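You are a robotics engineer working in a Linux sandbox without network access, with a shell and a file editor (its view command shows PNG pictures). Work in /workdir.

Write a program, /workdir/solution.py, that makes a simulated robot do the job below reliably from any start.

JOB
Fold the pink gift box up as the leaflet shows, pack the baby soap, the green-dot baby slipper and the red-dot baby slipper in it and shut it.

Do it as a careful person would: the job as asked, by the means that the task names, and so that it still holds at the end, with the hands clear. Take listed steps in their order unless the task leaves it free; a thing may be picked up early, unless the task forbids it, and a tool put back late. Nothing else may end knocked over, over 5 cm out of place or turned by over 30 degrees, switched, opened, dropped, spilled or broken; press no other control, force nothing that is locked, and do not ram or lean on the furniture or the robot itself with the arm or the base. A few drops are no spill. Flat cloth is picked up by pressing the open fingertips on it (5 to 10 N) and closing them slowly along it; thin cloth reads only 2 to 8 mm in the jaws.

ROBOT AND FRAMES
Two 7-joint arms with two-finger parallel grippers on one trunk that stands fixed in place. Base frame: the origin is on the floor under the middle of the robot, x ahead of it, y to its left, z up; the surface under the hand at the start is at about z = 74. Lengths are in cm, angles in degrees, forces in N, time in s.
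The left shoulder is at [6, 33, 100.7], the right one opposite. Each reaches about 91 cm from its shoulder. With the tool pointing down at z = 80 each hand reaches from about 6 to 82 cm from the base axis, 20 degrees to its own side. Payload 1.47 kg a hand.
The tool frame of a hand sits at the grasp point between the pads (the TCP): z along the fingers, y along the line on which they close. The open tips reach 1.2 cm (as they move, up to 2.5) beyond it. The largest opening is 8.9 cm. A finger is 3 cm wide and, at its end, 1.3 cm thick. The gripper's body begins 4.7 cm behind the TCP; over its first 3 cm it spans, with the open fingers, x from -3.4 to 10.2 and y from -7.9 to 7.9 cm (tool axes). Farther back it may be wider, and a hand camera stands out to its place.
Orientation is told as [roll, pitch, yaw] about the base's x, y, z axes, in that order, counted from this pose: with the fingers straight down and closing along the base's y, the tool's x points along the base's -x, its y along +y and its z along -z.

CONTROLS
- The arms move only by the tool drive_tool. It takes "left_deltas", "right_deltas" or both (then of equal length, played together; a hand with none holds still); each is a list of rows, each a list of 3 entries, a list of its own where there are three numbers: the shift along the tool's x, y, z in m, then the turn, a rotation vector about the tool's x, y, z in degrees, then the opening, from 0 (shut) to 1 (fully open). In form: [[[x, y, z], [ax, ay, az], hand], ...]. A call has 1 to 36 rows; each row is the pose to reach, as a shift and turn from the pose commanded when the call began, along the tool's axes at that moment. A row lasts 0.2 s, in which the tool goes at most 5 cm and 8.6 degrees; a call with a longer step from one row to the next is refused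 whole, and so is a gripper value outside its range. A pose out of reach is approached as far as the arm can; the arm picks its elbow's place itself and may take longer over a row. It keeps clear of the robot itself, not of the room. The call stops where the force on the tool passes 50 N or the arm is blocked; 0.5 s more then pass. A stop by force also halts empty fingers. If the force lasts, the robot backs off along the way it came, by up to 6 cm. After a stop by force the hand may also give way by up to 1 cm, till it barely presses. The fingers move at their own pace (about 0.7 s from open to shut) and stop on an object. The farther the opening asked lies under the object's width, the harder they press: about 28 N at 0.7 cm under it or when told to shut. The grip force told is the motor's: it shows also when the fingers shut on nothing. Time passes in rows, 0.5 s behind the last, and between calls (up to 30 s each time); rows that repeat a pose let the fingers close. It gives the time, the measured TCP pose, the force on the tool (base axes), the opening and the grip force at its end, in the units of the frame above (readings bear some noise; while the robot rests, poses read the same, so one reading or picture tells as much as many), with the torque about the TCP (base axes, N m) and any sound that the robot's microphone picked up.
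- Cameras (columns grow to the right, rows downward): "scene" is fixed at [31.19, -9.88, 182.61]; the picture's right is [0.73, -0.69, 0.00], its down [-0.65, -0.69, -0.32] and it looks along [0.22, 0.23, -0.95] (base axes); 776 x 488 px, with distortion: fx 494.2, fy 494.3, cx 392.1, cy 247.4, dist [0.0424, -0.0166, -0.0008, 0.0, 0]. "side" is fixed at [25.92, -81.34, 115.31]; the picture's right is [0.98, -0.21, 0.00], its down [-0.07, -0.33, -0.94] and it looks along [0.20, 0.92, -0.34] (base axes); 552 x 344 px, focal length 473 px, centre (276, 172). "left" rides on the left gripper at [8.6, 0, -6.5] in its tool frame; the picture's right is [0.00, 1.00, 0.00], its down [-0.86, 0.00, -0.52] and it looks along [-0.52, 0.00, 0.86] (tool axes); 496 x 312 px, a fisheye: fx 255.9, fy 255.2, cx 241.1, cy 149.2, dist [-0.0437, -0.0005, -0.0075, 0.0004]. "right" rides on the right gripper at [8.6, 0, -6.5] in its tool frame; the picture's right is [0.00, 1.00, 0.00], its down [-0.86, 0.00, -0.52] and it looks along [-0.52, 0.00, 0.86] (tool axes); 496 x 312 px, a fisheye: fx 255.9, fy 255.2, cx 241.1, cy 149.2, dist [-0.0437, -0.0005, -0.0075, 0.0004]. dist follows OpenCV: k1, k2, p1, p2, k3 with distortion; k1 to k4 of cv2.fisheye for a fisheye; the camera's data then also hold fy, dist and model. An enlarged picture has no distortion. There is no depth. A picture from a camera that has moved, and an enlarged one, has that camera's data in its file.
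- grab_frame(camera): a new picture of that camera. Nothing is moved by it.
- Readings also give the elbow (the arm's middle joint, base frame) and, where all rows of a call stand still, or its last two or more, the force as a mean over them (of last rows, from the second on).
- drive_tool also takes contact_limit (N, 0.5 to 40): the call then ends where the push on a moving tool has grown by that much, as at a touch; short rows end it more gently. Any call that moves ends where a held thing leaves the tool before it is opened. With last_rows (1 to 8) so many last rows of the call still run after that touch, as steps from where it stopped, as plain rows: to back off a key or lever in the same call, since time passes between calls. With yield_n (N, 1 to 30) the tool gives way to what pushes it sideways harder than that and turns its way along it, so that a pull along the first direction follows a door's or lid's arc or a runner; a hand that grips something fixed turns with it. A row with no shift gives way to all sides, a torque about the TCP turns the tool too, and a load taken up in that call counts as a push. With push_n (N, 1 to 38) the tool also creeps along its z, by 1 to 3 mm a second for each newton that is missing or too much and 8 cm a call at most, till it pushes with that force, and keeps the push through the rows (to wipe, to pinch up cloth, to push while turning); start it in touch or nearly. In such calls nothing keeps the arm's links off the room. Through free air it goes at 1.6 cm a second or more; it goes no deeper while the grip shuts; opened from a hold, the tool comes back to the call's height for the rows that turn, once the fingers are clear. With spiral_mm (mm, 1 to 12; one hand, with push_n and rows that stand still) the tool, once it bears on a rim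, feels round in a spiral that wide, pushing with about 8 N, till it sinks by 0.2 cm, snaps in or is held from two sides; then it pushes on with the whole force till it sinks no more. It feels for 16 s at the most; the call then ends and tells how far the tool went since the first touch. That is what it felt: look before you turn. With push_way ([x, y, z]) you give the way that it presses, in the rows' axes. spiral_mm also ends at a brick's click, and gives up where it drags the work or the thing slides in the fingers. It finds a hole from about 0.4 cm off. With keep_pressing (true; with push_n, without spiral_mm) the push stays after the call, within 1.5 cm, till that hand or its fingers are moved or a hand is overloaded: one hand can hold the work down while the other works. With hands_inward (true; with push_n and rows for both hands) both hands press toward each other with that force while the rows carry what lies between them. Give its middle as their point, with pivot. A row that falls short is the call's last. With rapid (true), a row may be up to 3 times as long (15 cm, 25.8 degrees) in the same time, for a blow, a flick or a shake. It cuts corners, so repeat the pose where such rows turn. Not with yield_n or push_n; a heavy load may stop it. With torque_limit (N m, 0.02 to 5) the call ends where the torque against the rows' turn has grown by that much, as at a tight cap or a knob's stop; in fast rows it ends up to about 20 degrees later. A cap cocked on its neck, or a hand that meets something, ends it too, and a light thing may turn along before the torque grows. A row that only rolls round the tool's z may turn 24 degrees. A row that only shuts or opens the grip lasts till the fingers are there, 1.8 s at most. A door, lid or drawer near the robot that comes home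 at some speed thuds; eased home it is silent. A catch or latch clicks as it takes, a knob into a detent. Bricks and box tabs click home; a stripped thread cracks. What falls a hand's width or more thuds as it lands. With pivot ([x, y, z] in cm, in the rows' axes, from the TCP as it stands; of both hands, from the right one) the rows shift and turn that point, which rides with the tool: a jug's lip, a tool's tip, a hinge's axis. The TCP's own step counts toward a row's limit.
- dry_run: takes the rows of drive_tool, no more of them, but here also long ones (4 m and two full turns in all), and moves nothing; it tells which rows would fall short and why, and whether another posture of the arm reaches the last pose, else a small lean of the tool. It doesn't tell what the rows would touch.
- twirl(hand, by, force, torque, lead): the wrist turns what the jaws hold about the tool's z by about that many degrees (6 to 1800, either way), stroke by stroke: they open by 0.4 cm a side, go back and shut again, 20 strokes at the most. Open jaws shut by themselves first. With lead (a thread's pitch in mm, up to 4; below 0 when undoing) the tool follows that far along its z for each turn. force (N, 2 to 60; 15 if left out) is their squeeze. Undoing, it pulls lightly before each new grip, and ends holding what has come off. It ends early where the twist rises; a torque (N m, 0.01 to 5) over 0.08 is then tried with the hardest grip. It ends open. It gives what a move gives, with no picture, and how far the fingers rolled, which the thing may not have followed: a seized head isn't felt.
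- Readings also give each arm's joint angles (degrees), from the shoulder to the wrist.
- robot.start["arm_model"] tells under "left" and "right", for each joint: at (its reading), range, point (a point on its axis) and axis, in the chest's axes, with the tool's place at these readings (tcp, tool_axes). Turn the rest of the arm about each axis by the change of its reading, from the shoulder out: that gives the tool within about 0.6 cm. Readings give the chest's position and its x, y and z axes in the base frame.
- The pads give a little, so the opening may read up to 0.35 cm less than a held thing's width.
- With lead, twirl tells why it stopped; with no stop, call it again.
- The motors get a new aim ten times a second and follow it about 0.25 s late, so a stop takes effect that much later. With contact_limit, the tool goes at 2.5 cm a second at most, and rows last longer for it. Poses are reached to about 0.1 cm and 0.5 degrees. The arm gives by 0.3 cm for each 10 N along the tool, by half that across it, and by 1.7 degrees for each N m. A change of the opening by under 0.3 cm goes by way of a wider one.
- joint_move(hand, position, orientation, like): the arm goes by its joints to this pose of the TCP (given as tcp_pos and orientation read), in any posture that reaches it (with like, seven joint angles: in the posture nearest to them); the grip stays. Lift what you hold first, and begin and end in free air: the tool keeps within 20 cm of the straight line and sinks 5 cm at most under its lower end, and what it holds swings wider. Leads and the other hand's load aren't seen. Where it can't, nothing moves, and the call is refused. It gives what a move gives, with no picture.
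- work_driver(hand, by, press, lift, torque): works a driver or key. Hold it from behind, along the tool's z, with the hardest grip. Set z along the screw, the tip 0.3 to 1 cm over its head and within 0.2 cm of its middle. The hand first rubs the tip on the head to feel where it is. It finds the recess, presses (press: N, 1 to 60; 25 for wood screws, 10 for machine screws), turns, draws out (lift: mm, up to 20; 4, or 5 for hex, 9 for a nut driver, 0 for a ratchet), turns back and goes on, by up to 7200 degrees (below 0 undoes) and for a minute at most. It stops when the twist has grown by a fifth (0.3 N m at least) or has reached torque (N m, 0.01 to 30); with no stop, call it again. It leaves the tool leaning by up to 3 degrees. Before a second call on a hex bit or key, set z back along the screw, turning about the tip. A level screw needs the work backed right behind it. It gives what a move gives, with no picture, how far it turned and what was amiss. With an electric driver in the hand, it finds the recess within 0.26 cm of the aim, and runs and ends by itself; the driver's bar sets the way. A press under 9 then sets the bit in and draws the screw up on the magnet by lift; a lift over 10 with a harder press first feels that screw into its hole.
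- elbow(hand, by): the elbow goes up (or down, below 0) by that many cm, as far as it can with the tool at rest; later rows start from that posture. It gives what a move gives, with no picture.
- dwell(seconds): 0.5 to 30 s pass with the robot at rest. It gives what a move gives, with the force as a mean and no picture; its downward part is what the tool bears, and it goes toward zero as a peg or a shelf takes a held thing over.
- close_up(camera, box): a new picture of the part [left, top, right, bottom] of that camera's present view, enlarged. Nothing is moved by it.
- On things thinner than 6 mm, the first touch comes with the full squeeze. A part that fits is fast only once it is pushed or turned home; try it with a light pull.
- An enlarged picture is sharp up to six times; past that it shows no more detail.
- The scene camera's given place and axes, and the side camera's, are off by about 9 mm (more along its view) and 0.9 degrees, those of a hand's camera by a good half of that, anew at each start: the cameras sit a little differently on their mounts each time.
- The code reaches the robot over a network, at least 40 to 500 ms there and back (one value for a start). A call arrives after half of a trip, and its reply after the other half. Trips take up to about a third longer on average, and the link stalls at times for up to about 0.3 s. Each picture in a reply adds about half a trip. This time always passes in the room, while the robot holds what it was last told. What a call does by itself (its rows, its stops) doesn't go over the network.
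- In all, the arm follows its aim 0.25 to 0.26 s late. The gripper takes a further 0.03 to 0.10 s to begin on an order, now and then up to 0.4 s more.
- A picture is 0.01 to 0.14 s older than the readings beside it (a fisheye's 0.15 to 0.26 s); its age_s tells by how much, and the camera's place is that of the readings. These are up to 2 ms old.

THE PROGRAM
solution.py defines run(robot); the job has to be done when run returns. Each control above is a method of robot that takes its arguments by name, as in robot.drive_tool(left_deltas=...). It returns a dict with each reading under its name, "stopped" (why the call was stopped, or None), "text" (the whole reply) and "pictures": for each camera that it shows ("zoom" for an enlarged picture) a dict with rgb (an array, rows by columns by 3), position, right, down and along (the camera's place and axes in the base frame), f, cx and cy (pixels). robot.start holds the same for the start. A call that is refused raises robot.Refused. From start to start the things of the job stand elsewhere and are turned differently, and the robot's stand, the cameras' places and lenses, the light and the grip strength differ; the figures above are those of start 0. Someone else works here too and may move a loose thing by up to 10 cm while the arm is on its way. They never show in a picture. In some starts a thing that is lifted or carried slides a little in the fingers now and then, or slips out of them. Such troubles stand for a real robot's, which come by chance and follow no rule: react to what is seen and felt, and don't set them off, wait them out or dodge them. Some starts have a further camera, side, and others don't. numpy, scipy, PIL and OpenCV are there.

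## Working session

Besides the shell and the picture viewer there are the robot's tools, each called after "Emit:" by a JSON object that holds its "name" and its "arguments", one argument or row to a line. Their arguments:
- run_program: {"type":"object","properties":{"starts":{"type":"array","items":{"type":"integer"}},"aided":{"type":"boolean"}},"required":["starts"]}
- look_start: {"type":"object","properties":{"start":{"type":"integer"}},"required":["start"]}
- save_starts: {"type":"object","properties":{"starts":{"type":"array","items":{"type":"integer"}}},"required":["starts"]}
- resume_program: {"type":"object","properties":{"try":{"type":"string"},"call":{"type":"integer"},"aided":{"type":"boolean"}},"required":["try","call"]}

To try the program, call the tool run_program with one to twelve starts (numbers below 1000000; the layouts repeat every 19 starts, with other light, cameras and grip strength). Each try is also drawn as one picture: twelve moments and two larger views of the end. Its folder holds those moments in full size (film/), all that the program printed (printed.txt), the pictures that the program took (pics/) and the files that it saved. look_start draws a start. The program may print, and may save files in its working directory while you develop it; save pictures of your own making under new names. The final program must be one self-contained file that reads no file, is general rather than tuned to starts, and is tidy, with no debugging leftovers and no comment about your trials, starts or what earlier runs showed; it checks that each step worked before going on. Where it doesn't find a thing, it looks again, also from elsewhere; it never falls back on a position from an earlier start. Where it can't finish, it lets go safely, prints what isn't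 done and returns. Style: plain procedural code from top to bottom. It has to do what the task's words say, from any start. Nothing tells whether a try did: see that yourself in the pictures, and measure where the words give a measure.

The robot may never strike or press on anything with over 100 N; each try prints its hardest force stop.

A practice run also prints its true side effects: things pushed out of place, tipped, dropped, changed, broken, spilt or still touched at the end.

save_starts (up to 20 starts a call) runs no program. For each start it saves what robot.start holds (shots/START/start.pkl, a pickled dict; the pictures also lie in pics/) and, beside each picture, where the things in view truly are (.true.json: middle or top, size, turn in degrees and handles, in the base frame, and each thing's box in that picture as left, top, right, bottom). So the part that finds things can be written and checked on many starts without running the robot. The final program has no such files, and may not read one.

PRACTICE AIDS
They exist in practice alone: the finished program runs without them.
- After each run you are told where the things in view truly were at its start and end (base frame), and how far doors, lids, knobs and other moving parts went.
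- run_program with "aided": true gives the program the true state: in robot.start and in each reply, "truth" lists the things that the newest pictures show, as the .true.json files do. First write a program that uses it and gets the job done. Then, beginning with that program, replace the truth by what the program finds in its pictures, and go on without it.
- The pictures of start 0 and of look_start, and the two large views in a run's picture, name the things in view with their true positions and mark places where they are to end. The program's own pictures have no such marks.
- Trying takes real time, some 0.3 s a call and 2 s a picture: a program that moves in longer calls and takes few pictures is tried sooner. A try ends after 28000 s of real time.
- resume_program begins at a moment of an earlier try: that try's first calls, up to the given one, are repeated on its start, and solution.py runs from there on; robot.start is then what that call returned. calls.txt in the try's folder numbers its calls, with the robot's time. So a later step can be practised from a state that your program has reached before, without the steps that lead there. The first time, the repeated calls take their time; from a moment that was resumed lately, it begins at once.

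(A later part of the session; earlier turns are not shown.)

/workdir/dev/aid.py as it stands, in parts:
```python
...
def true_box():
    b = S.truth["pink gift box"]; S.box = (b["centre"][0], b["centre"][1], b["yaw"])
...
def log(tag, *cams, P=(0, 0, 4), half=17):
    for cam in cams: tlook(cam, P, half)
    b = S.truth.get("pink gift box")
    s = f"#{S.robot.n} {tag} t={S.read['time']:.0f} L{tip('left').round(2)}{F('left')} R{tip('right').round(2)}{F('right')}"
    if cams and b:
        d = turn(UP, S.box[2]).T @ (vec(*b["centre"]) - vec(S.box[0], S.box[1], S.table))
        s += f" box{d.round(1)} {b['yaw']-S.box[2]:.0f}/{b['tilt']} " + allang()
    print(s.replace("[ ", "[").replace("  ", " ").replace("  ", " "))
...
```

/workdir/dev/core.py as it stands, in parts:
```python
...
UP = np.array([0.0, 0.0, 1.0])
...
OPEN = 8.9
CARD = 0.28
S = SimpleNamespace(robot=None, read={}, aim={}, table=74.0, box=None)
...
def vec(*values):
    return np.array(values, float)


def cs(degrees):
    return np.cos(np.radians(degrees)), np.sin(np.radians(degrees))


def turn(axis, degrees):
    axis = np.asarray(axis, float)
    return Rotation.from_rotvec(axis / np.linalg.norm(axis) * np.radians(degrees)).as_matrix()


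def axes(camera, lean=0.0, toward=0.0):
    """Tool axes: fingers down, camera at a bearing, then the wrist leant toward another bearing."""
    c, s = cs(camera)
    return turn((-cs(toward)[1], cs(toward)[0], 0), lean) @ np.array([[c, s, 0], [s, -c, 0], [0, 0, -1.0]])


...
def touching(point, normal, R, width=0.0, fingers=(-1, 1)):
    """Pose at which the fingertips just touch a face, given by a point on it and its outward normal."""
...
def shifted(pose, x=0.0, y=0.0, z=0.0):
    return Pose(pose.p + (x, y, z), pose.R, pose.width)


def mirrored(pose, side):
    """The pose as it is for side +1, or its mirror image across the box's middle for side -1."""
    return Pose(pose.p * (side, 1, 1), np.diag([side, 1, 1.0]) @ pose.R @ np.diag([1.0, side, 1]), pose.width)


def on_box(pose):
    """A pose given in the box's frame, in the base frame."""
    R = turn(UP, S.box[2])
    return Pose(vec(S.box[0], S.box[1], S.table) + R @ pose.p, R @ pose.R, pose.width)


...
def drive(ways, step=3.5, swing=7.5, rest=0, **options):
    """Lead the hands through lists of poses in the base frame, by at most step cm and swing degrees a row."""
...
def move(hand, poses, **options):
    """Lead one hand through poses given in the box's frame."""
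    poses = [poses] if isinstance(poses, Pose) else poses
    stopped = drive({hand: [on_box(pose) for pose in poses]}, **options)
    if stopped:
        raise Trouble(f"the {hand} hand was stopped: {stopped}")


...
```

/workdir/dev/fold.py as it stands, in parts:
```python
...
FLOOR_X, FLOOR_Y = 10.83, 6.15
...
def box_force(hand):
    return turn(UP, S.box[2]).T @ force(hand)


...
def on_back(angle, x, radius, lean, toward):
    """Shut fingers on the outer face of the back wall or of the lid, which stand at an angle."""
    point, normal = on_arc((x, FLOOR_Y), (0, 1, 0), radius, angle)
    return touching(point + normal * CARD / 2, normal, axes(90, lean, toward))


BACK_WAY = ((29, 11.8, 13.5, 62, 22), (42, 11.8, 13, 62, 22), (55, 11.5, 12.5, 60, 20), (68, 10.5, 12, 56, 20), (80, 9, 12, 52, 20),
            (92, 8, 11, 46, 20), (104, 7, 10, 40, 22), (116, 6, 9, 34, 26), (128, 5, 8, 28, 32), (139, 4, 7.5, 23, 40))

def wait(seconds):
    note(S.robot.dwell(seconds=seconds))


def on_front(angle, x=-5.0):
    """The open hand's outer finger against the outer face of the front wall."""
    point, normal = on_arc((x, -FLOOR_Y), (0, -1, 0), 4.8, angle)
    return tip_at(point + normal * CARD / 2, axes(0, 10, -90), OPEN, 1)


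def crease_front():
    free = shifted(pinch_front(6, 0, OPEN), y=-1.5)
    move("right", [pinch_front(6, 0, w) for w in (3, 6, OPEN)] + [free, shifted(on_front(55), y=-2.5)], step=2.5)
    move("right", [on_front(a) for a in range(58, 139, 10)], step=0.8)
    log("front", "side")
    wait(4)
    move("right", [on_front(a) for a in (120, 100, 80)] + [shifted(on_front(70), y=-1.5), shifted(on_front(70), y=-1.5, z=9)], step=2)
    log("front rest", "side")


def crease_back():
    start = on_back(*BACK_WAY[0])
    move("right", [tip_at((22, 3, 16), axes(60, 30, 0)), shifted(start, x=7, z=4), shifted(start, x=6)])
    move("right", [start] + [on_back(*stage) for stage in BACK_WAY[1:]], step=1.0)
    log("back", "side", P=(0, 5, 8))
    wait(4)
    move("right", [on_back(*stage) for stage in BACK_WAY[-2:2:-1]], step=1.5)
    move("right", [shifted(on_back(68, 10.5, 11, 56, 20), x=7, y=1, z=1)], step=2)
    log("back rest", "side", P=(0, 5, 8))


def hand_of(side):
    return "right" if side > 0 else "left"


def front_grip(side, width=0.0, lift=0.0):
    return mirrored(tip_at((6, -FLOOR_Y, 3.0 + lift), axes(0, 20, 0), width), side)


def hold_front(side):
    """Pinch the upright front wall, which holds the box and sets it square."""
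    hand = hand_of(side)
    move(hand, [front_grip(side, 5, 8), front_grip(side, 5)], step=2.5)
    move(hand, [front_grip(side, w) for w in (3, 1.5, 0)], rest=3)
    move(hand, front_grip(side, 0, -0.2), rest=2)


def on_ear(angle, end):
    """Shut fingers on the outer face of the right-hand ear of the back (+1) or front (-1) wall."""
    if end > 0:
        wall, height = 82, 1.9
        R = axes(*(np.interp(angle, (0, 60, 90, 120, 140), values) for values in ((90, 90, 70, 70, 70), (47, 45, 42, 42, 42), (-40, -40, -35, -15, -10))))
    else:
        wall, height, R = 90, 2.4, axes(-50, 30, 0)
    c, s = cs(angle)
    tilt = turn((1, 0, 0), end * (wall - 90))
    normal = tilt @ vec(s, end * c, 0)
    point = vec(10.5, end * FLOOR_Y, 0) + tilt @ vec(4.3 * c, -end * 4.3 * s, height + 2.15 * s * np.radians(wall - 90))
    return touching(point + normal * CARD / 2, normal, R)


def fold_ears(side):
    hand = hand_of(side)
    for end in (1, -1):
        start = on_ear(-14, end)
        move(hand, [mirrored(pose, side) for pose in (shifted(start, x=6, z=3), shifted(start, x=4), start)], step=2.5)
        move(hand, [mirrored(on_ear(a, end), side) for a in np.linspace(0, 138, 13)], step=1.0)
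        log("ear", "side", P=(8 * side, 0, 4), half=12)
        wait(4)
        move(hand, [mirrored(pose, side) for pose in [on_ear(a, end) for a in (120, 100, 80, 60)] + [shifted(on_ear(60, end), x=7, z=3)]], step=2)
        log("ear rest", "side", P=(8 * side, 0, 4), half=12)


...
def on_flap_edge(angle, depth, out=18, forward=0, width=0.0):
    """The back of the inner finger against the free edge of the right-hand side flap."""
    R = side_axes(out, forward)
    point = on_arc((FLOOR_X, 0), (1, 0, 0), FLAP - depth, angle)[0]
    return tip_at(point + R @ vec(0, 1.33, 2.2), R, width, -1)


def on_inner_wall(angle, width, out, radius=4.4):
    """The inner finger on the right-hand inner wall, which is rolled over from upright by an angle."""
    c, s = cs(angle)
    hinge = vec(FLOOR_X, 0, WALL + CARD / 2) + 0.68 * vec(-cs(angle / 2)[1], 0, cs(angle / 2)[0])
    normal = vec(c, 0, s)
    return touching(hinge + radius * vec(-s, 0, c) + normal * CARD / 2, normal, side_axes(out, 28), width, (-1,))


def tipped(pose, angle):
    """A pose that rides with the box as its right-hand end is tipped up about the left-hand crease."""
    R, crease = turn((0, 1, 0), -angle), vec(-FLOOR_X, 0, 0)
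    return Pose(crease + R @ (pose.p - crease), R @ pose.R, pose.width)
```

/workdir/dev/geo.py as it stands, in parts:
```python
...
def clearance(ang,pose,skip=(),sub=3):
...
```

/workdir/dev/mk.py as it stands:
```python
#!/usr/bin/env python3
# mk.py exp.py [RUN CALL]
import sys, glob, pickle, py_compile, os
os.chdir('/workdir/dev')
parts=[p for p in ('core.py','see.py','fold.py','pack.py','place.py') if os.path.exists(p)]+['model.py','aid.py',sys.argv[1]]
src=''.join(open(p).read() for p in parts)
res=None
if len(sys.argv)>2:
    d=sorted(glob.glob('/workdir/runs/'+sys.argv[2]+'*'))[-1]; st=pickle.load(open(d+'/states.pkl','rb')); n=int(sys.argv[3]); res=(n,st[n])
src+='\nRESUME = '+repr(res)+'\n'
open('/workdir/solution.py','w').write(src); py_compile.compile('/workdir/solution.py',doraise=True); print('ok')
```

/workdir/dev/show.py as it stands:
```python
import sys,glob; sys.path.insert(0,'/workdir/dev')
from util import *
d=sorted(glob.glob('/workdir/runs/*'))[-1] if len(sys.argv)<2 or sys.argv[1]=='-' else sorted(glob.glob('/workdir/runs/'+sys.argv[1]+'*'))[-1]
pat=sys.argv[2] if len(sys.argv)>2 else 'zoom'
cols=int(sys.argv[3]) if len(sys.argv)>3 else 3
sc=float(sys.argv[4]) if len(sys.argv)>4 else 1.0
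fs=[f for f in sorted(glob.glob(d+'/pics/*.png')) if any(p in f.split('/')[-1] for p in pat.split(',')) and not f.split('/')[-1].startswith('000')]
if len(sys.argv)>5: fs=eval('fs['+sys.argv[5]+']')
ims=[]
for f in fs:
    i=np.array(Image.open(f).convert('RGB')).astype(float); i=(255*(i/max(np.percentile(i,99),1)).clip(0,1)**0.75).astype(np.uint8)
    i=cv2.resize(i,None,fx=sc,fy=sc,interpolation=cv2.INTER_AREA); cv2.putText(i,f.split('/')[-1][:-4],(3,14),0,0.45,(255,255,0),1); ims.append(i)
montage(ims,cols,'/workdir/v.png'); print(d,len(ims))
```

Emit:
{"name": "resume_program", "arguments": {
  "try": "045_start10",
  "call": 88,
  "aided": true
}}

```text
start 10: the program ran to its end; ended at 234 s after 28 calls; force stops 0; side effects: gift front is still touched; gift right roll is still touched; gift right inner is still touched; picture: runs/046_start10/film.png
truly, at the start (base frame, cm): pink gift box middle [45.3, 6.1, 74.1], turned -95.0 degrees; baby soap middle [54.7, 40.9, 75.2], turned -145.0 degrees; pink gift box inside top [45.7, 6.1, 74.3], turned -95.0 degrees; green-dot baby slipper middle [39.3, 36.2, 75.6], turned -107.0 degrees; red-dot baby slipper middle [48.8, -22.9, 75.6], turned -85.0 degrees; pink gift box left inner wall middle [47.1, 26.7, 74.1], turned to 0.0 degrees (shut 90.0, open 0.0); pink gift box right outer wall middle [44.1, -7.7, 74.1], turned to 0.0 degrees (shut 90.0, open 0.0); pink gift box right wall top middle [43.7, -11.1, 74.1], turned to 0.0 degrees (shut 90.0, open 0.0); pink gift box left wall top middle [46.8, 23.3, 74.1], turned to 0.0 degrees (shut 90.0, open 0.0); pink gift box right inner wall middle [43.5, -14.4, 74.1], turned to 0.0 degrees (shut 90.0, open 0.0); pink gift box right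 back ear middle [53.1, -7.9, 74.1], turned to 0.0 degrees (shut 90.0, open 0.0); pink gift box left front ear middle [37.4, 20.1, 74.1], turned to -0.0 degrees (shut 90.0, open 0.0); pink gift box left outer wall middle [46.5, 20.0, 74.1], turned to 0.0 degrees (shut 90.0, open 0.0); pink gift box right front ear middle [35.1, -6.2, 74.1], turned to -0.0 degrees (shut 90.0, open 0.0); pink gift box back wall middle [54.5, 5.3, 74.1], turned to -0.0 degrees (shut 90.0, open 0.0); pink gift box right lid wing middle [62.5, -7.4, 74.1], turned to 0.0 degrees (shut 90.0, open 0.0)
truly, at the end (base frame, cm): pink gift box middle [45.4, 6.5, 74.2], turned -95.0 degrees; baby soap middle [54.7, 40.9, 75.2], turned -145.0 degrees; pink gift box inside top [45.8, 6.4, 74.3], turned -95.0 degrees; green-dot baby slipper middle [39.3, 36.2, 75.6], turned -107.0 degrees; red-dot baby slipper middle [48.8, -22.9, 75.6], turned -85.0 degrees; pink gift box right inner wall middle [44.6, -2.0, 80.4], turned to 72.8 degrees (shut 90.0, open 0.0); pink gift box right wall top middle [44.4, -5.1, 80.5], turned to 34.3 degrees (shut 90.0, open 0.0); pink gift box right front ear middle [41.0, -3.7, 77.1], turned to 88.9 degrees (shut 90.0, open 0.0); pink gift box right outer wall middle [44.4, -4.8, 77.2], turned to 81.1 degrees (shut 90.0, open 0.0); pink gift box front wall middle [39.2, 7.0, 77.2], turned to 89.3 degrees (shut 90.0, open 0.0); pink gift box left front ear middle [40.3, 20.2, 77.1], turned to 0.0 degrees (shut 90.0, open 0.0); pink gift box right back ear middle [48.7, -3.6, 77.6], turned to 104.6 degrees (shut 90.0, open 0.0); pink gift box left outer wall middle [46.5, 20.3, 74.2], turned to 0.3 degrees (shut 90.0, open 0.0); pink gift box right lid wing middle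 [53.2, -6.2, 86.0], turned to 1.2 degrees (shut 90.0, open 0.0); pink gift box left wall top middle [46.8, 23.7, 74.3], turned to 1.1 degrees (shut 90.0, open 0.0); pink gift box back wall middle [52.2, 5.9, 77.2], turned to 77.0 degrees (shut 90.0, open 0.0)
truly, parts that move: pink gift box left inner wall turns from 90 (shut) to 0 (open) degrees: 0 at the start, 0 to 0.2 on the way, 0.2 at the end; pink gift box right outer wall turns from 90 (shut) to 0 (open) degrees: 0 at the start, 0 to 90.4 on the way, 81.1 at the end; pink gift box right wall top turns from 90 (shut) to 0 (open) degrees: 0 at the start, 0 to 47.9 on the way, 34.3 at the end; pink gift box left wall top turns from 90 (shut) to 0 (open) degrees: 0 at the start, -0.2 to 2.6 on the way, 1.1 at the end; pink gift box right inner wall turns from 90 (shut) to 0 (open) degrees: 0 at the start, 0 to 109.3 on the way, 72.8 at the end; pink gift box right back ear turns from 90 (shut) to 0 (open) degrees: 0 at the start, 0 to 104.7 on the way, 104.6 at the end; pink gift box left front ear turns from 90 (shut) to 0 (open) degrees: -0 at the start, -0 to -0 on the way, 0 at the end; pink gift box left outer wall turns from 90 (shut) to 0 (open) degrees: 0 at the start, 0 to 2.1 on the way, 0.3 at the end
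 Rbear=97 Rfear=90 Rinner=13 Rwing=1 Router=90 Rtop=46
7.25 0.1
#96 90 t=210 L[-5.67 -6.24 2.86][-1.9 -0.5 5. ] R[9.69 1.26 6.99][1.5 0.8 3.2] box[-0.1 -0. 0.1] 0/0 back=70 front=90 Lbear=-1 Ltop=1 Rbear=98 Rfear=90 Rinner=36 Rwing=1 Router=90 Rtop=48
7.32 0.9
#98 105 t=212 L[-5.65 -6.25 2.85][-1.7 -0.2 4.8] R[9.24 1.29 5.84][-0.1 1.6 4.9] box[-0.1 -0. 0.1] 0/0 back=70 front=90 Lbear=-1 Ltop=1 Rbear=95 Rfear=90 Rinner=65 Rwing=1 Router=90 Rtop=37
6.7 1.2
#100 120 t=214 L[-5.59 -6.29 2.85][-0.9 -0.4 4.7] R[9.03 1.35 5.14][-1.9 2.7 7.7] box[0. -0.1 0.1] 0/0 back=70 front=90 Lbear=-1 Ltop=1 Rbear=89 Rfear=89 Rinner=86 Rwing=1 Router=88 Rtop=29
6.18 1.8
#102 135 t=217 L[-5.48 -6.42 2.86][0.8 -1.7 4.8] R[8.8 1.24 4.65][-3.1 2.1 11.4] box[0.2 -0.3 0.1] -1/0 back=71 front=90 Lbear=-1 Ltop=1 Rbear=89 Rfear=90 Rinner=101 Rwing=1 Router=89 Rtop=20
5.7 19.1
#104 150 t=219 L[-5.47 -6.42 2.85][0.6 -1. 4.1] R[8.82 1.24 4.49][-2.8 0.5 23.6] box[0.2 -0.3 0.1] -1/0 back=72 front=90 Lbear=-1 Ltop=1 Rbear=89 Rfear=90 Rinner=105 Rwing=1 Router=89 Rtop=18
5.66 21.1
#106 162 t=221 L[-5.46 -6.43 2.85][0.7 -1. 4.3] R[8.85 1.33 4.32][-6.1 3.6 28.7] box[0.2 -0.3 0.1] -1/0 back=72 front=90 Lbear=-1 Ltop=1 Rbear=89 Rfear=90 Rinner=106 Rwing=1 Router=89 Rtop=19
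5.66 21.3
#108 172 t=223 L[-5.45 -6.44 2.85][1.5 -1.4 4.9] R[8.88 1.32 4.15][-9. 11.3 31. ] box[0.2 -0.4 0.1] -1/0 back=73 front=90 Lbear=-1 Ltop=1 Rbear=89 Rfear=90 Rinner=107 Rwing=1 Router=89 Rtop=21
5.6 20.1
#110 shut t=226 L[-5.29 -6.58 2.84][4.2 -4.2 6.1] R[9.18 0.97 3.9 ][-10.3 13.3 32.4] box[0.5 -0.7 0.1] -1/0 back=74 front=90 Lbear=-1 Ltop=1 Rbear=89 Rfear=90 Rinner=108 Rwing=1 Router=89 Rtop=24
5.6 20.8 pper_force: 20.8
right_joint angles: [-80.0, -25.2, 123.2, 141.1, -14.2, 5.6, 69.6]
right_elbow: [7.95, -17.44, 126.33]
right joints allow a turn about the tool's z of: [170.0, -280.0]
chest position: [-0.04, -0.0, 100.71]
chest axes: [[1.0, 0.0, 0.0003], [0.0, 1.0, -0.0001], [-0.0003, 0.0001, 1.0]]
#112 open t=229 L[-5.48 -6.44 2.78][1.3 -1.9 4.4] R[9.09 1.14 4.16][0.9 0. 4.1] box[0.2 -0.4 0.1] -1/0 back=75 front=90 Lbear=-1 Ltop=1 Rbear=89 Rfear=90 Rinner=109 Rwing=1 Router=89 Rtop=26
TROUBLE the right hand was stopped: stopped in row 3 (right hand): the held thing left the tool; the commanded pose is now the measured one
#116 trouble t=232 L[-5.49 -6.45 2.79][-1.1 4.7 -2. ] R[9.77 -1.82 7.41][ 2.6 -10. 32.2] box[0. -0.1 0.2] 0/0 back=77 front=89 Lbear=-1 Ltop=1 Rbear=105 Rfear=89 Rinner=73 Rwing=1 Router=81 Rtop=34
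```

```bash
cd /workdir; head -5 runs/046*/printed.txt | cut -c1-250; python3 dev/show.py - zoom 4 0.7
```

```text
#92 40 t=204 L[-5.67 -6.23 2.87][-1.9 -0.2 4.9] R[12.23 1.18 10.16][2. 0. 0.6] box[-0.1 -0. 0.2] 1/0 back=70 front=90 Lbear=-1 Ltop=1 Rbear=93 Rfear=90 Rinner=12 Rwing=1 Router=90 Rtop=22
7.25 0.0
#94 65 t=207 L[-5.68 -6.23 2.86][-1.3 0. 4.6] R[10.7 1.25 8.73][1.3 -0. 1.4] box[-0.1 -0. 0.1] 1/0 back=70 front=90 Lbear=-1 Ltop=1 Rbear=97 Rfear=90 Rinner=13 Rwing=1 Router=90 Rtop=46
7.25 0.1
#96 90 t=210 L[-5.67 -6.24 2.86][-1.9 -0.5 5. ] R[9.69 1.26 6.99][1.5 0.8 3.2] box[-0.1 -0. 0.1] 0/0 back=70 front=90 Lbear=-1 Ltop=1 Rbear=98 Rfear=90 Rinner=36 Rwing=1 Router=90 Rtop=48
/workdir/runs/046_start10 14
```

View /workdir/v.png

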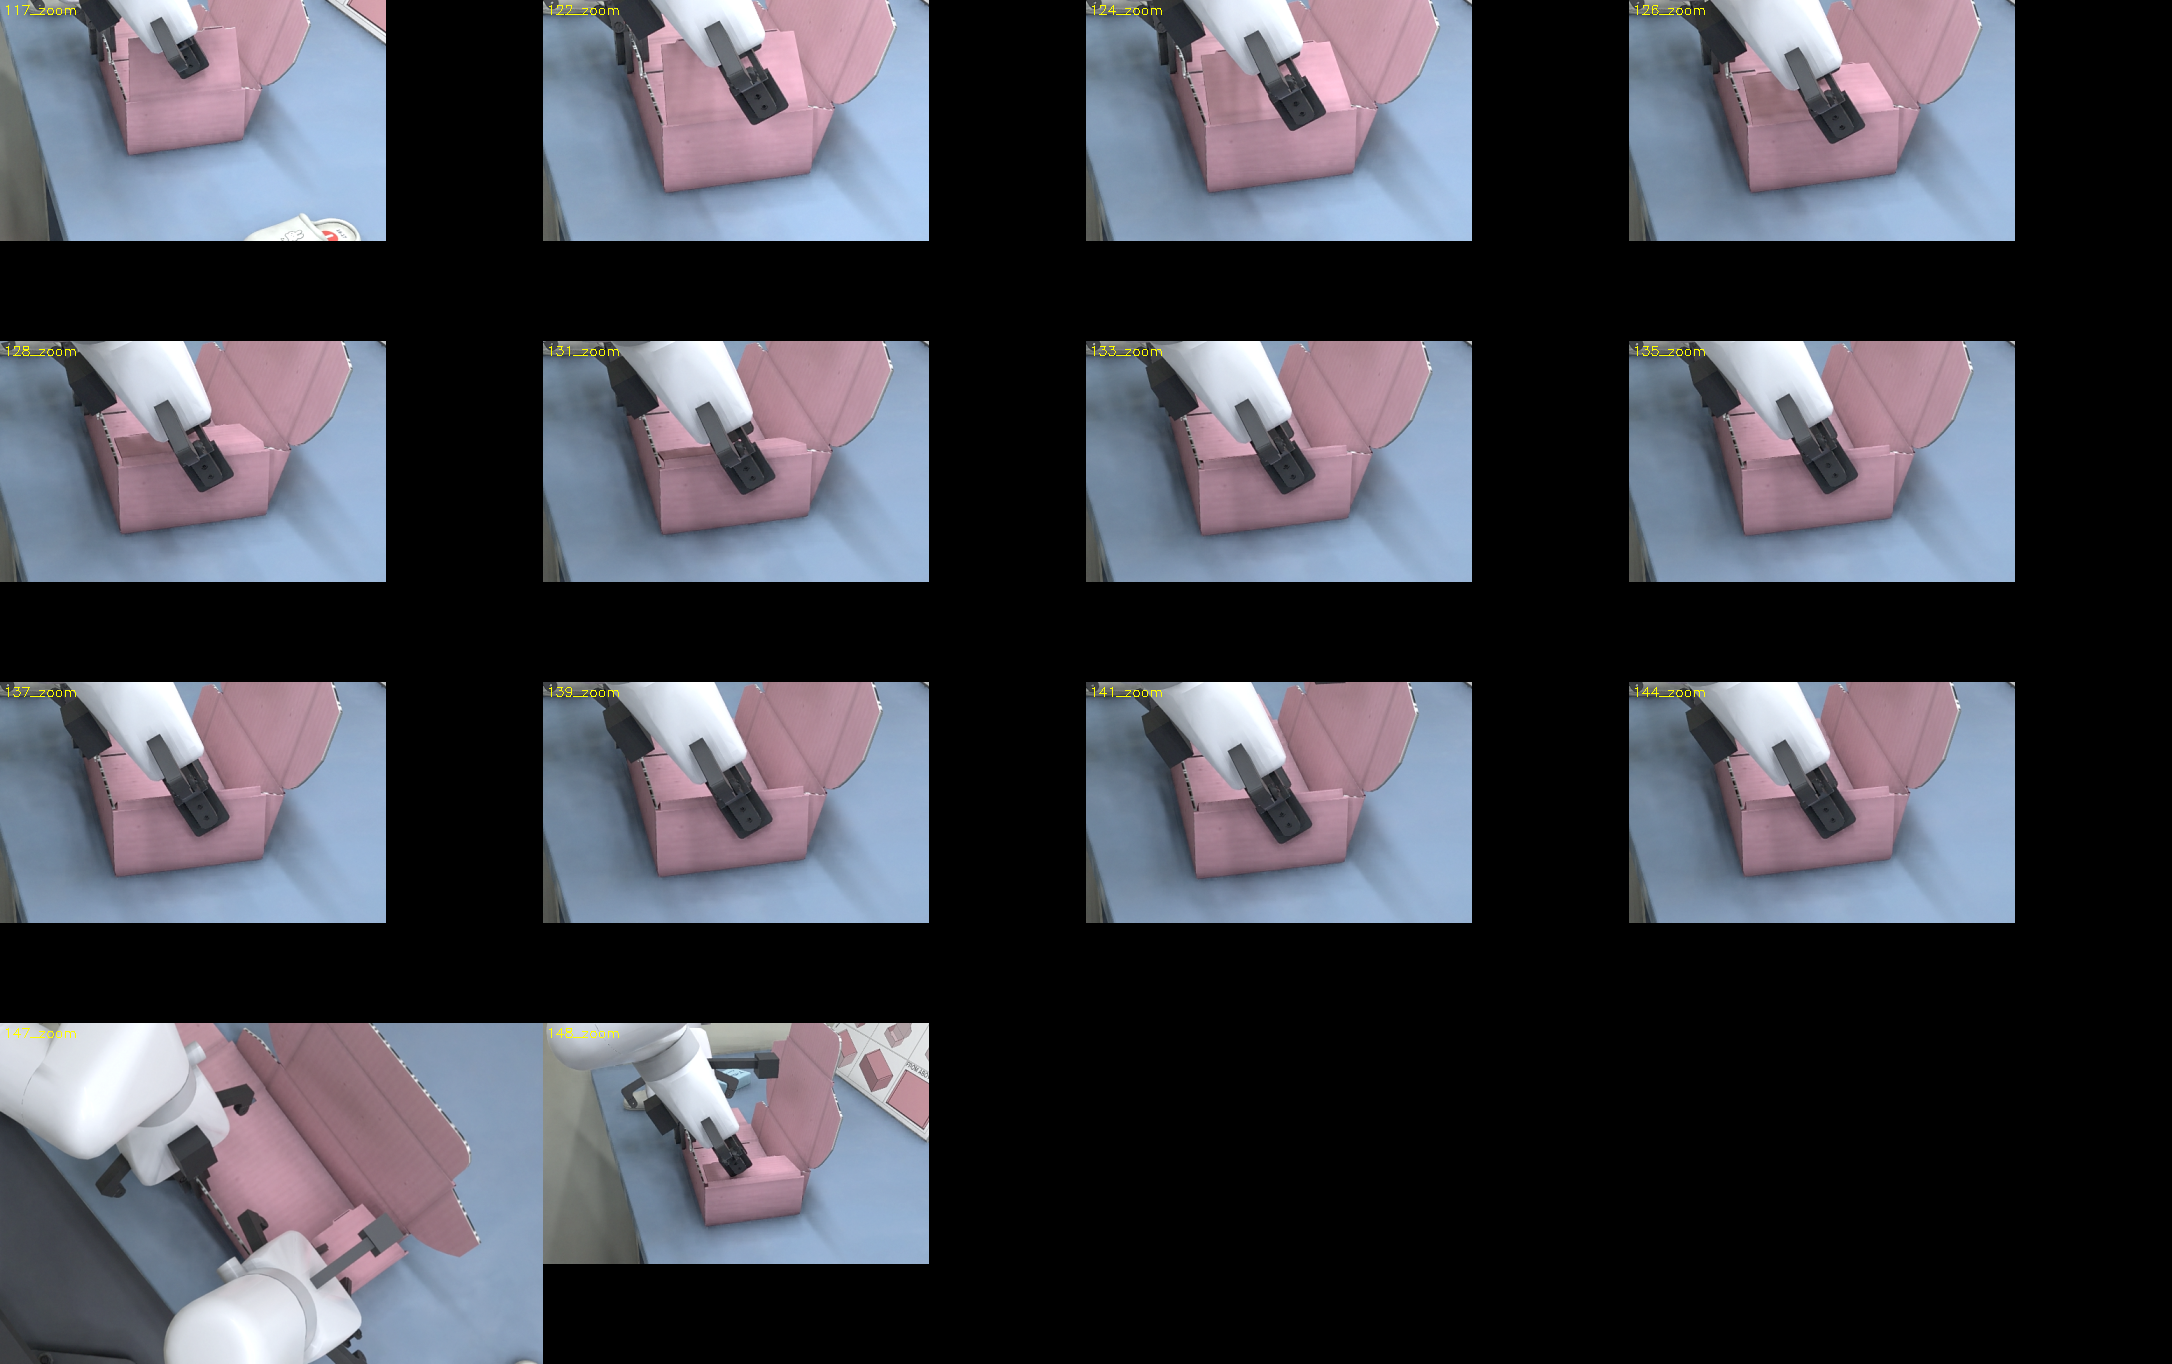

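```bash
cd /workdir/dev; python3 - <<'E'
s=open('fold.py').read()
s=s.replace("(128, 5, 8, 28, 32), (139, 4, 7.5, 23, 40))","(128, 5, 8, 28, 32), (139, 4, 7.5, 23, 40), (151, 3, 7.2, 19, 45))")
s=s.replace("[on_front(a) for a in range(58, 139, 10)]","[on_front(a) for a in np.linspace(58, 153, 10)]")
s=s.replace("wait(4)\n    move(\"right\", [on_front(a) for a in (120,","wait(6)\n    log('front', 'side')\n    move(\"right\", [on_front(a) for a in (135, 120,")
s=s.replace("wait(4)\n    move(\"right\", [on_back(","wait(6)\n    log('back', 'side')\n    move(\"right\", [on_back(")
open('fold.py','w').write(s)
E
cat > e4.py <<'E'


def main():
    crease_front()
    crease_back()
    flap = touching((-21.8, 0, CARD), UP, axes(180, 15, 180), OPEN)
    move("left", [shifted(flap, z=0.5), shifted(flap, y=-4, z=11)], step=2.5)
    log("free", "side")
    hold_front(-1)
    log("held", "side"); print(S.read["left_width"], S.read["left_ft_torque"])
    wait(10)
    log("end", "scene")
E
python3 mk.py e4.py 037 29
```

```text
ok
```

Emit:
{"name": "resume_program", "arguments": {
  "try": "037_start10",
  "call": 29,
  "aided": true
}}

```text
start 10: the program ran to its end; ended at 148 s after 26 calls; force stops 0; side effects: gift front is still touched; picture: runs/047_start10/film.png
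truly, at the start (base frame, cm): pink gift box middle [45.3, 6.1, 74.1], turned -95.0 degrees; baby soap middle [54.7, 40.9, 75.2], turned -145.0 degrees; pink gift box inside top [45.7, 6.1, 74.3], turned -95.0 degrees; green-dot baby slipper middle [39.3, 36.2, 75.6], turned -107.0 degrees; red-dot baby slipper middle [48.8, -22.9, 75.6], turned -85.0 degrees; pink gift box left inner wall middle [47.1, 26.7, 74.1], turned to 0.0 degrees (shut 90.0, open 0.0); pink gift box right outer wall middle [44.1, -7.7, 74.1], turned to 0.0 degrees (shut 90.0, open 0.0); pink gift box right wall top middle [43.7, -11.1, 74.1], turned to 0.0 degrees (shut 90.0, open 0.0); pink gift box left wall top middle [46.8, 23.3, 74.1], turned to 0.0 degrees (shut 90.0, open 0.0); pink gift box right inner wall middle [43.5, -14.4, 74.1], turned to 0.0 degrees (shut 90.0, open 0.0); pink gift box right back ear middle [53.1, -7.9, 74.1], turned to 0.0 degrees (shut 90.0, open 0.0); pink gift box left front ear middle [37.4, 20.1, 74.1], turned to -0.0 degrees (shut 90.0, open 0.0); pink gift box left outer wall middle [46.5, 20.0, 74.1], turned to 0.0 degrees (shut 90.0, open 0.0); pink gift box right front ear middle [35.1, -6.2, 74.1], turned to -0.0 degrees (shut 90.0, open 0.0); pink gift box back wall middle [54.5, 5.3, 74.1], turned to -0.0 degrees (shut 90.0, open 0.0); pink gift box right lid wing middle [62.5, -7.4, 74.1], turned to 0.0 degrees (shut 90.0, open 0.0)
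truly, at the end (base frame, cm): pink gift box middle [45.4, 5.8, 74.2], turned -95.0 degrees; baby soap middle [54.7, 40.9, 75.2], turned -145.0 degrees; pink gift box inside top [45.8, 5.7, 74.3], turned -95.0 degrees; green-dot baby slipper middle [39.3, 36.2, 75.6], turned -107.0 degrees; red-dot baby slipper middle [48.8, -22.9, 75.6], turned -85.0 degrees; pink gift box left front ear middle [40.3, 19.5, 77.1], turned to -4.5 degrees (shut 90.0, open 0.0); pink gift box front wall middle [39.3, 6.3, 77.2], turned to 89.8 degrees (shut 90.0, open 0.0); pink gift box right lid wing middle [52.0, -6.8, 86.3], turned to 1.4 degrees (shut 90.0, open 0.0); pink gift box left outer wall middle [46.7, 19.6, 74.2], turned to 0.2 degrees (shut 90.0, open 0.0); pink gift box right back ear middle [51.3, -8.0, 77.0], turned to -11.2 degrees (shut 90.0, open 0.0); pink gift box left wall top middle [47.0, 23.0, 74.2], turned to -0.2 degrees (shut 90.0, open 0.0); pink gift box back wall middle [52.0, 5.2, 77.2], turned to 82.1 degrees (shut 90.0, open 0.0); pink gift box left back ear middle [53.7, 18.3, 77.0], turned to -11.2 degrees (shut 90.0, open 0.0); pink gift box left inner wall middle [47.3, 26.3, 74.2], turned to 0.2 degrees (shut 90.0, open 0.0); pink gift box left lid wing middle [54.2, 17.0, 86.3], turned to 0.3 degrees (shut 90.0, open 0.0); pink gift box lid middle [53.1, 5.1, 86.2], turned to 1.0 degrees (shut 90.0, open 0.0)
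truly, parts that move: pink gift box left inner wall turns from 90 (shut) to 0 (open) degrees: 0 at the start, 0 to 0.2 on the way, 0.2 at the end; pink gift box right outer wall turns from 90 (shut) to 0 (open) degrees: 0 at the start, 0 to 0.2 on the way, 0 at the end; pink gift box right wall top turns from 90 (shut) to 0 (open) degrees: 0 at the start, 0 to 0.1 on the way, 0.1 at the end; pink gift box left wall top turns from 90 (shut) to 0 (open) degrees: 0 at the start, -0.2 to 0 on the way, -0.2 at the end; pink gift box right inner wall turns from 90 (shut) to 0 (open) degrees: 0 at the start, 0 to 0 on the way, 0 at the end; pink gift box right back ear turns from 90 (shut) to 0 (open) degrees: 0 at the start, -26.2 to 0.1 on the way, -11.2 at the end; pink gift box left front ear turns from 90 (shut) to 0 (open) degrees: -0 at the start, -16.9 to -0 on the way, -4.5 at the end; pink gift box left outer wall turns from 90 (shut) to 0 (open) degrees: 0 at the start, 0 to 1.3 on the way, 0.2 at the end
#33 front t=83 L[-20.67 0.14 0.6 ][-0.6 -1.6 16.6] R[-5.17 2.23 3.9 ][5.1 -7.3 12.6] box[0.2 0.5 0.1] 1/0 back=39 front=142 Lfear=-10 Rfear=-10
#35 front t=91 L[-20.67 0.14 0.59][-0.1 -1.6 17.3] R[-5.16 2.4 3.66][3.1 -4.8 8.5] box[0.2 0.5 0.1] 1/0 back=39 front=144 Lfear=-17 Rfear=-17
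#37 front rest t=96 L[-20.67 0.14 0.59][-1.1 -2.4 17.4] R[-4.99 -5.21 14.1 ][-0.1 -0.8 -0.4] box[0.2 0.5 0.2] 1/0 back=39 front=85 Lfear=-5 Rfear=-5
#41 back t=110 L[-20.66 0.11 0.58][0.3 -2.9 16.8] R[3.15 2.04 4.35][7.8 5.4 13.3] box[0.2 0.2 0.1] 0/0 back=142 front=85 Lbear=-9 Lfear=-5 lid=11 Rbear=-9 Rfear=-5 Rwing=1
#43 back t=118 L[-20.66 0.12 0.58][0. -2.3 17.9] R[2.97 1.61 3.78][4.4 3.8 6.7] box[0.2 0.2 0.1] 0/0 back=147 front=85 Lbear=-26 Lfear=-5 lid=7 Rbear=-26 Rfear=-5 Rwing=1
#46 back rest t=124 L[-20.66 0.12 0.57][-0.7 -2.7 16.6] R[17.15 12.84 10.61][-0.2 -0. 0. ] box[0.2 0.2 0.2] 0/0 back=86 front=85 Lbear=-11 Lfear=-5 lid=1 Rbear=-11 Rfear=-5 Rwing=1
#48 free t=127 L[-20.53 -4.16 11.59][-0.1 -0.2 0.3] R[17.08 12.88 10.61][-0.3 0.9 0.1] box[0.2 0.2 0.1] 0/0 back=86 front=85 Lbear=-11 Lfear=-5 lid=1 Rbear=-11 Rfear=-5 Rwing=1
#52 held t=135 L[-6. -6. 2.95][0.2 -0.8 5.2] R[17.09 12.86 10.62][-0. -0. -0.2] box[0.3 0.1 0.1] 0/0 back=82 front=90 Lbear=-11 Lfear=-5 lid=1 Rbear=-11 Rfear=-5 Rwing=1
0.3 [0.21, -0.02, 0.0]
#55 end t=147 L[-5.98 -6. 2.96][0.9 -0.2 5.1] R[17.09 12.86 10.62][-0.1 -0.1 -0.1] box[0.3 0.1 0.2] 0/0 back=82 front=90 Lbear=-11 Lfear=-4 lid=1 Rbear=-11 Rfear=-5 Rwing=1
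```

```bash
cd /workdir/dev; cat > g4.py <<'E'
from geo import *
exec(open('fold.py').read())
def ear(angle,R,r=4.6,wall=84,height=1.9,end=1):
    c, s = cs(angle)
    tilt = turn((1, 0, 0), end * (wall - 90))
    normal = tilt @ vec(s, end * c, 0)
    point = vec(10.5, end * FLOOR_Y, 0) + tilt @ vec(r * c, -end * r * s, height + r/2 * s * np.radians(wall - 90))
    return touching(point + normal * CARD / 2, normal, R)
for cam,lean in ((90,47),(90,50),(105,47),(105,52),(120,47)):
  print(cam,lean)
  for tw in (-10,-20,-30,-40,-50):
    print(tw,[ round(float(min(clearance({'back':b,'front':90,'Rbear':max(a,-11)},ear(a,axes(cam,lean,tw)),skip=('Rbear',),sub=5)[0] for b in (80,88))),1) for a in (-28,-20,-10,0,20,45,60,80)])
E
python3 g4.py
```

```text
90 47
-10 [0.0, 0.0, 0.0, 0.0, 0.5, 1.2, 0.9, 0.9]
-20 [0.0, 0.0, 0.0, 0.1, 1.5, 1.5, 1.3, 1.2]
-30 [0.0, 0.0, 0.4, 1.1, 2.0, 2.0, 1.7, 1.7]
-40 [0.0, 0.4, 1.0, 1.6, 2.6, 2.5, 2.3, 2.2]
-50 [0.0, 0.6, 1.3, 2.1, 3.3, 3.0, 2.7, 2.2]
90 50
-10 [0.2, 0.1, 0.6, 0.6, 0.6, 0.7, 0.4, 0.4]
-20 [0.0, 0.0, 0.3, 0.5, 1.0, 1.0, 0.7, 0.7]
-30 [0.0, 0.0, 0.6, 1.4, 1.5, 1.5, 1.2, 1.2]
-40 [0.3, 0.8, 1.4, 2.1, 2.1, 2.1, 1.8, 1.8]
-50 [0.4, 0.9, 1.7, 2.5, 2.9, 2.7, 2.4, 2.0]
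105 47
-10 [0.0, 0.0, 0.0, 0.6, 1.6, 1.7, 1.4, 1.1]
-20 [0.0, 0.3, 1.0, 1.7, 2.2, 2.2, 1.9, 1.6]
-30 [0.4, 0.8, 1.4, 2.1, 2.8, 2.8, 2.5, 1.4]
-40 [0.5, 1.0, 1.8, 2.6, 3.5, 3.1, 2.2, 1.1]
-50 [0.7, 1.2, 1.8, 2.5, 2.9, 2.1, 1.8, 1.6]
105 52
-10 [0.0, 0.5, 0.7, 0.8, 0.8, 0.8, 0.6, 0.3]
-20 [0.0, 0.6, 1.3, 1.4, 1.4, 1.4, 1.1, 0.9]
-30 [1.1, 1.5, 2.1, 2.1, 2.1, 2.1, 1.8, 1.6]
-40 [1.1, 1.7, 2.4, 2.9, 2.9, 2.8, 2.5, 2.0]
-50 [1.3, 1.8, 2.5, 3.2, 3.3, 3.0, 2.3, 1.2]
120 47
-10 [0.3, 0.8, 1.6, 2.1, 2.4, 2.4, 1.6, 0.3]
-20 [0.9, 1.3, 1.9, 2.6, 3.1, 2.0, 1.3, 0.2]
-30 [1.0, 1.6, 2.4, 2.8, 2.5, 1.9, 0.9, 0.9]
-40 [1.1, 1.6, 1.9, 1.8, 1.9, 1.1, 0.9, 1.1]
-50 [0.3, 0.2, 0.4, 0.8, 0.8, 1.1, 1.5, 0.3]
```

```bash
cd /workdir/dev; python3 - <<'E'
s=open('fold.py').read()
s=s.replace("wall, height = 82, 1.9","wall, height = 84, 1.9")
s=s.replace("((90, 90, 70, 70, 70), (47, 45, 42, 42, 42), (-40, -40, -35, -15, -10))","((105, 92, 70, 70, 70), (52, 47, 42, 42, 42), (-40, -40, -35, -15, -10))")
s=s.replace("np.interp(angle, (0, 60, 90, 120, 140)","np.interp(angle, (20, 60, 90, 120, 140)")
s=s.replace("vec(4.3 * c, -end * 4.3 * s, height + 2.15 * s","vec(4.5 * c, -end * 4.5 * s, height + 2.2 * s")
s=s.replace("start = on_ear(-14, end)","start = on_ear(-28 if end > 0 else -22, end)")
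s=s.replace("np.linspace(0, 138, 13)","np.linspace(-10, 141, 14)")
s+='''

def raise_side(side):
    hand, holder = hand_of(side), hand_of(-side)
    P = (12 * side, 0, 4)

    def grip(angle, lift=0.0):
        return mirrored(tipped(front_grip(-1, 0, lift), angle), side)

    def edge(*values):
        return mirrored(on_flap_edge(*values), side)

    move(hand, [shifted(edge(13, -1.2), z=5), edge(13, -1.2)])
    move(holder, grip(6.5), swing=1.5, rest=2)
    depth = 0.2
    for _ in range(5):
        move(hand, edge(13, depth), step=0.3, rest=2)
        missing = 3.5 - side * box_force(hand)[0]
        log(f"pre{depth:.2f}")
        if missing < 0.8:
            break
        depth += min(missing / 8, 0.5)
    drive({holder: [on_box(grip(a, -0.2)) for a in (4.4, 2.2, 0)], hand: [on_box(edge(a, depth + 0.1)) for a in (15, 17, 19)]}, step=0.3)
    move(hand, [edge(26, depth + 0.2)] + [edge(a, depth + 0.3, *rest) for a, *rest in ((34,), (42,), (52, 18, 12), (65, 15, 28, 2), (80, 10, 28, 4.5), (95, 10, 28, 7.2))], step=0.6)
    log("raised", "side", P=P, half=12)
'''
open('fold.py','w').write(s)
E
cat > e7.py <<'E'


def main():
    true_box()
    fold_ears(1)
    raise_side(1)
    P = (10, 0, 4)
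    true_box()
    for s in ((40, 7.2, 10), (65, 7.2, 10), (90, 7.2, 10), (105, 6.6, 10), (120, 5.9, 8), (135, 4.8, 5), (150, 3.6, 2), (162, 2.6, 0), (172, 1.8, 0)):
        move("right", on_inner_wall(*s), step=0.7, rest=2)
        log(f"{s[0]}", "side", P=P, half=10); print(S.read["right_width"], S.read["right_gripper_force"])
    last = on_inner_wall(180, 0.96, 0)
    move("right", last._replace(width=0), step=0.7, rest=4)
    log("shut", "side", P=P, half=10); print(S.read["right_width"], S.read["right_gripper_force"])
    move("right", last._replace(width=7), rest=4)
    log("open", "side", P=P, half=10)
    move("right", shifted(last._replace(width=7), y=-4, z=9))
    log("away", "side", "scene", P=P, half=10)
E
python3 mk.py e7.py 047 55
```

```text
ok
```

Emit:
{"name": "resume_program", "arguments": {
  "try": "047_start10",
  "call": 55,
  "aided": true
}}

```text
start 10: the program ran to its end; ended at 236 s after 45 calls; force stops 0; side effects: gift front is still touched; picture: runs/048_start10/film.png
truly, at the start (base frame, cm): pink gift box middle [45.3, 6.1, 74.1], turned -95.0 degrees; baby soap middle [54.7, 40.9, 75.2], turned -145.0 degrees; pink gift box inside top [45.7, 6.1, 74.3], turned -95.0 degrees; green-dot baby slipper middle [39.3, 36.2, 75.6], turned -107.0 degrees; red-dot baby slipper middle [48.8, -22.9, 75.6], turned -85.0 degrees; pink gift box left inner wall middle [47.1, 26.7, 74.1], turned to 0.0 degrees (shut 90.0, open 0.0); pink gift box right outer wall middle [44.1, -7.7, 74.1], turned to 0.0 degrees (shut 90.0, open 0.0); pink gift box right wall top middle [43.7, -11.1, 74.1], turned to 0.0 degrees (shut 90.0, open 0.0); pink gift box left wall top middle [46.8, 23.3, 74.1], turned to 0.0 degrees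 (shut 90.0, open 0.0); pink gift box right inner wall middle [43.5, -14.4, 74.1], turned to 0.0 degrees (shut 90.0, open 0.0); pink gift box right back ear middle [53.1, -7.9, 74.1], turned to 0.0 degrees (shut 90.0, open 0.0); pink gift box left front ear middle [37.4, 20.1, 74.1], turned to -0.0 degrees (shut 90.0, open 0.0); pink gift box left outer wall middle [46.5, 20.0, 74.1], turned to 0.0 degrees (shut 90.0, open 0.0); pink gift box right front ear middle [35.1, -6.2, 74.1], turned to -0.0 degrees (shut 90.0, open 0.0); pink gift box back wall middle [54.5, 5.3, 74.1], turned to -0.0 degrees (shut 90.0, open 0.0); pink gift box right lid wing middle [62.5, -7.4, 74.1], turned to 0.0 degrees (shut 90.0, open 0.0)
truly, at the end (base frame, cm): pink gift box middle [45.6, 5.6, 74.2], turned -95.0 degrees; baby soap middle [54.7, 40.9, 75.2], turned -145.0 degrees; pink gift box inside top [46.0, 5.6, 74.3], turned -95.0 degrees; green-dot baby slipper middle [39.3, 36.2, 75.6], turned -107.0 degrees; red-dot baby slipper middle [48.8, -22.9, 75.6], turned -85.0 degrees; pink gift box left front ear middle [40.4, 19.4, 77.1], turned to -4.2 degrees (shut 90.0, open 0.0); pink gift box front wall middle [39.4, 6.2, 77.2], turned to 90.0 degrees (shut 90.0, open 0.0); pink gift box right inner wall middle [44.5, -6.3, 80.9], turned to 68.1 degrees (shut 90.0, open 0.0); pink gift box right front ear middle [41.2, -4.6, 77.1], turned to 87.0 degrees (shut 90.0, open 0.0); pink gift box right wall top middle [44.2, -9.0, 79.3], turned to 35.1 degrees (shut 90.0, open 0.0); pink gift box left outer wall middle [46.8, 19.5, 74.2], turned to 0.8 degrees (shut 90.0, open 0.0); pink gift box right outer wall middle [44.4, -7.1, 76.6], turned to 51.3 degrees (shut 90.0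, open 0.0); pink gift box left wall top middle [47.1, 22.9, 74.2], turned to 1.2 degrees (shut 90.0, open 0.0); pink gift box right lid wing middle [52.2, -6.9, 86.3], turned to 1.2 degrees (shut 90.0, open 0.0); pink gift box right back ear middle [48.4, -5.5, 77.5], turned to 82.0 degrees (shut 90.0, open 0.0); pink gift box left back ear middle [53.7, 18.2, 77.0], turned to -9.5 degrees (shut 90.0, open 0.0)
truly, parts that move: pink gift box left inner wall turns from 90 (shut) to 0 (open) degrees: 0 at the start, 0 to 0.2 on the way, 0.2 at the end; pink gift box right outer wall turns from 90 (shut) to 0 (open) degrees: 0 at the start, 0 to 90.4 on the way, 51.3 at the end; pink gift box right wall top turns from 90 (shut) to 0 (open) degrees: 0 at the start, 0 to 66.8 on the way, 35.1 at the end; pink gift box left wall top turns from 90 (shut) to 0 (open) degrees: 0 at the start, -0.2 to 2.1 on the way, 1.2 at the end; pink gift box right inner wall turns from 90 (shut) to 0 (open) degrees: 0 at the start, 0 to 119.9 on the way, 68.1 at the end; pink gift box right back ear turns from 90 (shut) to 0 (open) degrees: 0 at the start, -27 to 140.6 on the way, 82 at the end; pink gift box left front ear turns from 90 (shut) to 0 (open) degrees: -0 at the start, -16.7 to -0 on the way, -4.2 at the end; pink gift box left outer wall turns from 90 (shut) to 0 (open) degrees: 0 at the start, 0 to 3.5 on the way, 0.8 at the end
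Router=90 Rtop=12
#76 40 t=206 L[-6.25 -6.13 2.86][-2. -0.1 3.3] R[12.14 1.18 9.95][2.3 -0.4 0.1] box[-0. 0.1 0.2] 0/0 back=77 front=90 Lbear=-10 Lfear=-4 Ltop=1 lid=1 Rbear=91 Rfear=90 Rinner=13 Rwing=1 Router=90 Rtop=18
7.21 0.1
#78 65 t=209 L[-6.23 -6.14 2.85][-1.9 -0.2 3.5] R[10.78 1.2 8.61][1.3 -0.2 1.8] box[0. 0. 0.1] 0/0 back=77 front=90 Lbear=-10 Lfear=-4 Ltop=1 Rbear=94 Rfear=90 Rinner=13 Rwing=1 Router=90 Rtop=43
7.25 0.0
#80 90 t=212 L[-6.21 -6.15 2.85][-1.7 -0.2 2.8] R[9.75 1.25 6.75][0.7 -0.2 2.7] box[0. 0. 0.1] 0/0 back=78 front=90 Lbear=-10 Lfear=-4 Ltop=1 Rbear=99 Rfear=90 Rinner=16 Rwing=1 Router=90 Rtop=67
7.28 0.9
#82 105 t=214 L[-6.19 -6.16 2.84][-1.4 -0.2 3.1] R[9.31 1.29 5.87][0.2 0.8 4.6] box[0. 0. 0.1] 0/0 back=78 front=90 Lbear=-10 Lfear=-4 Ltop=1 Rbear=99 Rfear=90 Rinner=32 Rwing=1 Router=90 Rtop=65
6.76 1.4
#84 120 t=217 L[-6.14 -6.12 2.87][0.4 -0. 2.8] R[9.26 1.19 4.77][-0.5 0.2 4. ] box[0.1 0. 0.1] 0/0 back=78 front=90 Lbear=-10 Lfear=-4 Ltop=1 Rbear=94 Rfear=90 Rinner=64 Rwing=1 Router=90 Rtop=58
6.1 1.2
#86 135 t=219 L[-6.15 -6.13 2.86][1.1 -0.3 2.5] R[9.15 1.12 4.13][-1.6 0.1 5.3] box[0.1 0. 0.1] 0/0 back=79 front=90 Lbear=-10 Lfear=-4 Ltop=1 Rbear=89 Rfear=90 Rinner=84 Rwing=1 Router=88 Rtop=54
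4.88 0.8
#88 150 t=221 L[-6.13 -6.11 2.86][1.4 0. 1.8] R[9.48 1.16 3.3 ][-1.7 0.1 3.2] box[0.1 0. 0.1] 0/0 back=79 front=90 Lbear=-10 Lfear=-4 Ltop=1 Rbear=89 Rfear=90 Rinner=93 Rwing=1 Router=88 Rtop=53
3.61 1.1
#90 162 t=224 L[-6.12 -6.14 2.86][1.8 -0.4 2.4] R[9.83 1.1 2.91][-0.3 0.3 6.6] box[0.1 -0.1 0.1] 0/0 back=80 front=90 Lbear=-10 Lfear=-4 Ltop=1 Rbear=89 Rfear=90 Rinner=106 Rwing=1 Router=89 Rtop=52
2.69 2.4
#92 172 t=226 L[-6.17 -6.18 2.86][0.5 -1.6 2.8] R[10.15 0.83 2.47][-0.4 4.3 8.2] box[0.1 -0.2 0.1] -1/0 back=81 front=90 Lbear=-10 Lfear=-4 Ltop=1 Rbear=90 Rfear=90 Rinner=112 Rwing=1 Router=90 Rtop=56
1.92 4.8
#94 shut t=228 L[-6.24 -6.24 2.87][-1.5 -2.9 2.9] R[10.62 0.5 2.16][2. 6.1 8.9] box[0.1 -0.2 0.2] -1/0 back=82 front=90 Lbear=-10 Lfear=-4 Ltop=1 Rbear=90 Rfear=90 Rinner=120 Rwing=1 Router=90 Rtop=60
0.93 27.7
#96 open t=232 L[-6.13 -6.14 2.85][0.9 -0.3 1.9] R[10.36 -0.29 2.35][-0.8 0.4 0.9] box[0.1 0. 0.2] 0/0 back=82 front=90 Lbear=-10 Lfear=-4 Ltop=1 Rbear=89 Rfear=89 Rinner=95 Rwing=1 Router=87 Rtop=48
#100 away t=234 L[-6.22 -6.16 2.85][0.6 -0.8 2.6] R[10.34 -4.37 11.29][0.5 0.2 0.5] box[0.1 0. 0.2] 0/0 back=82 front=90 Lbear=-10 Lfear=-4 Louter=1 Ltop=1 Rbear=82 Rfear=87 Rinner=68 Rwing=1 Router=51 Rtop=35
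```

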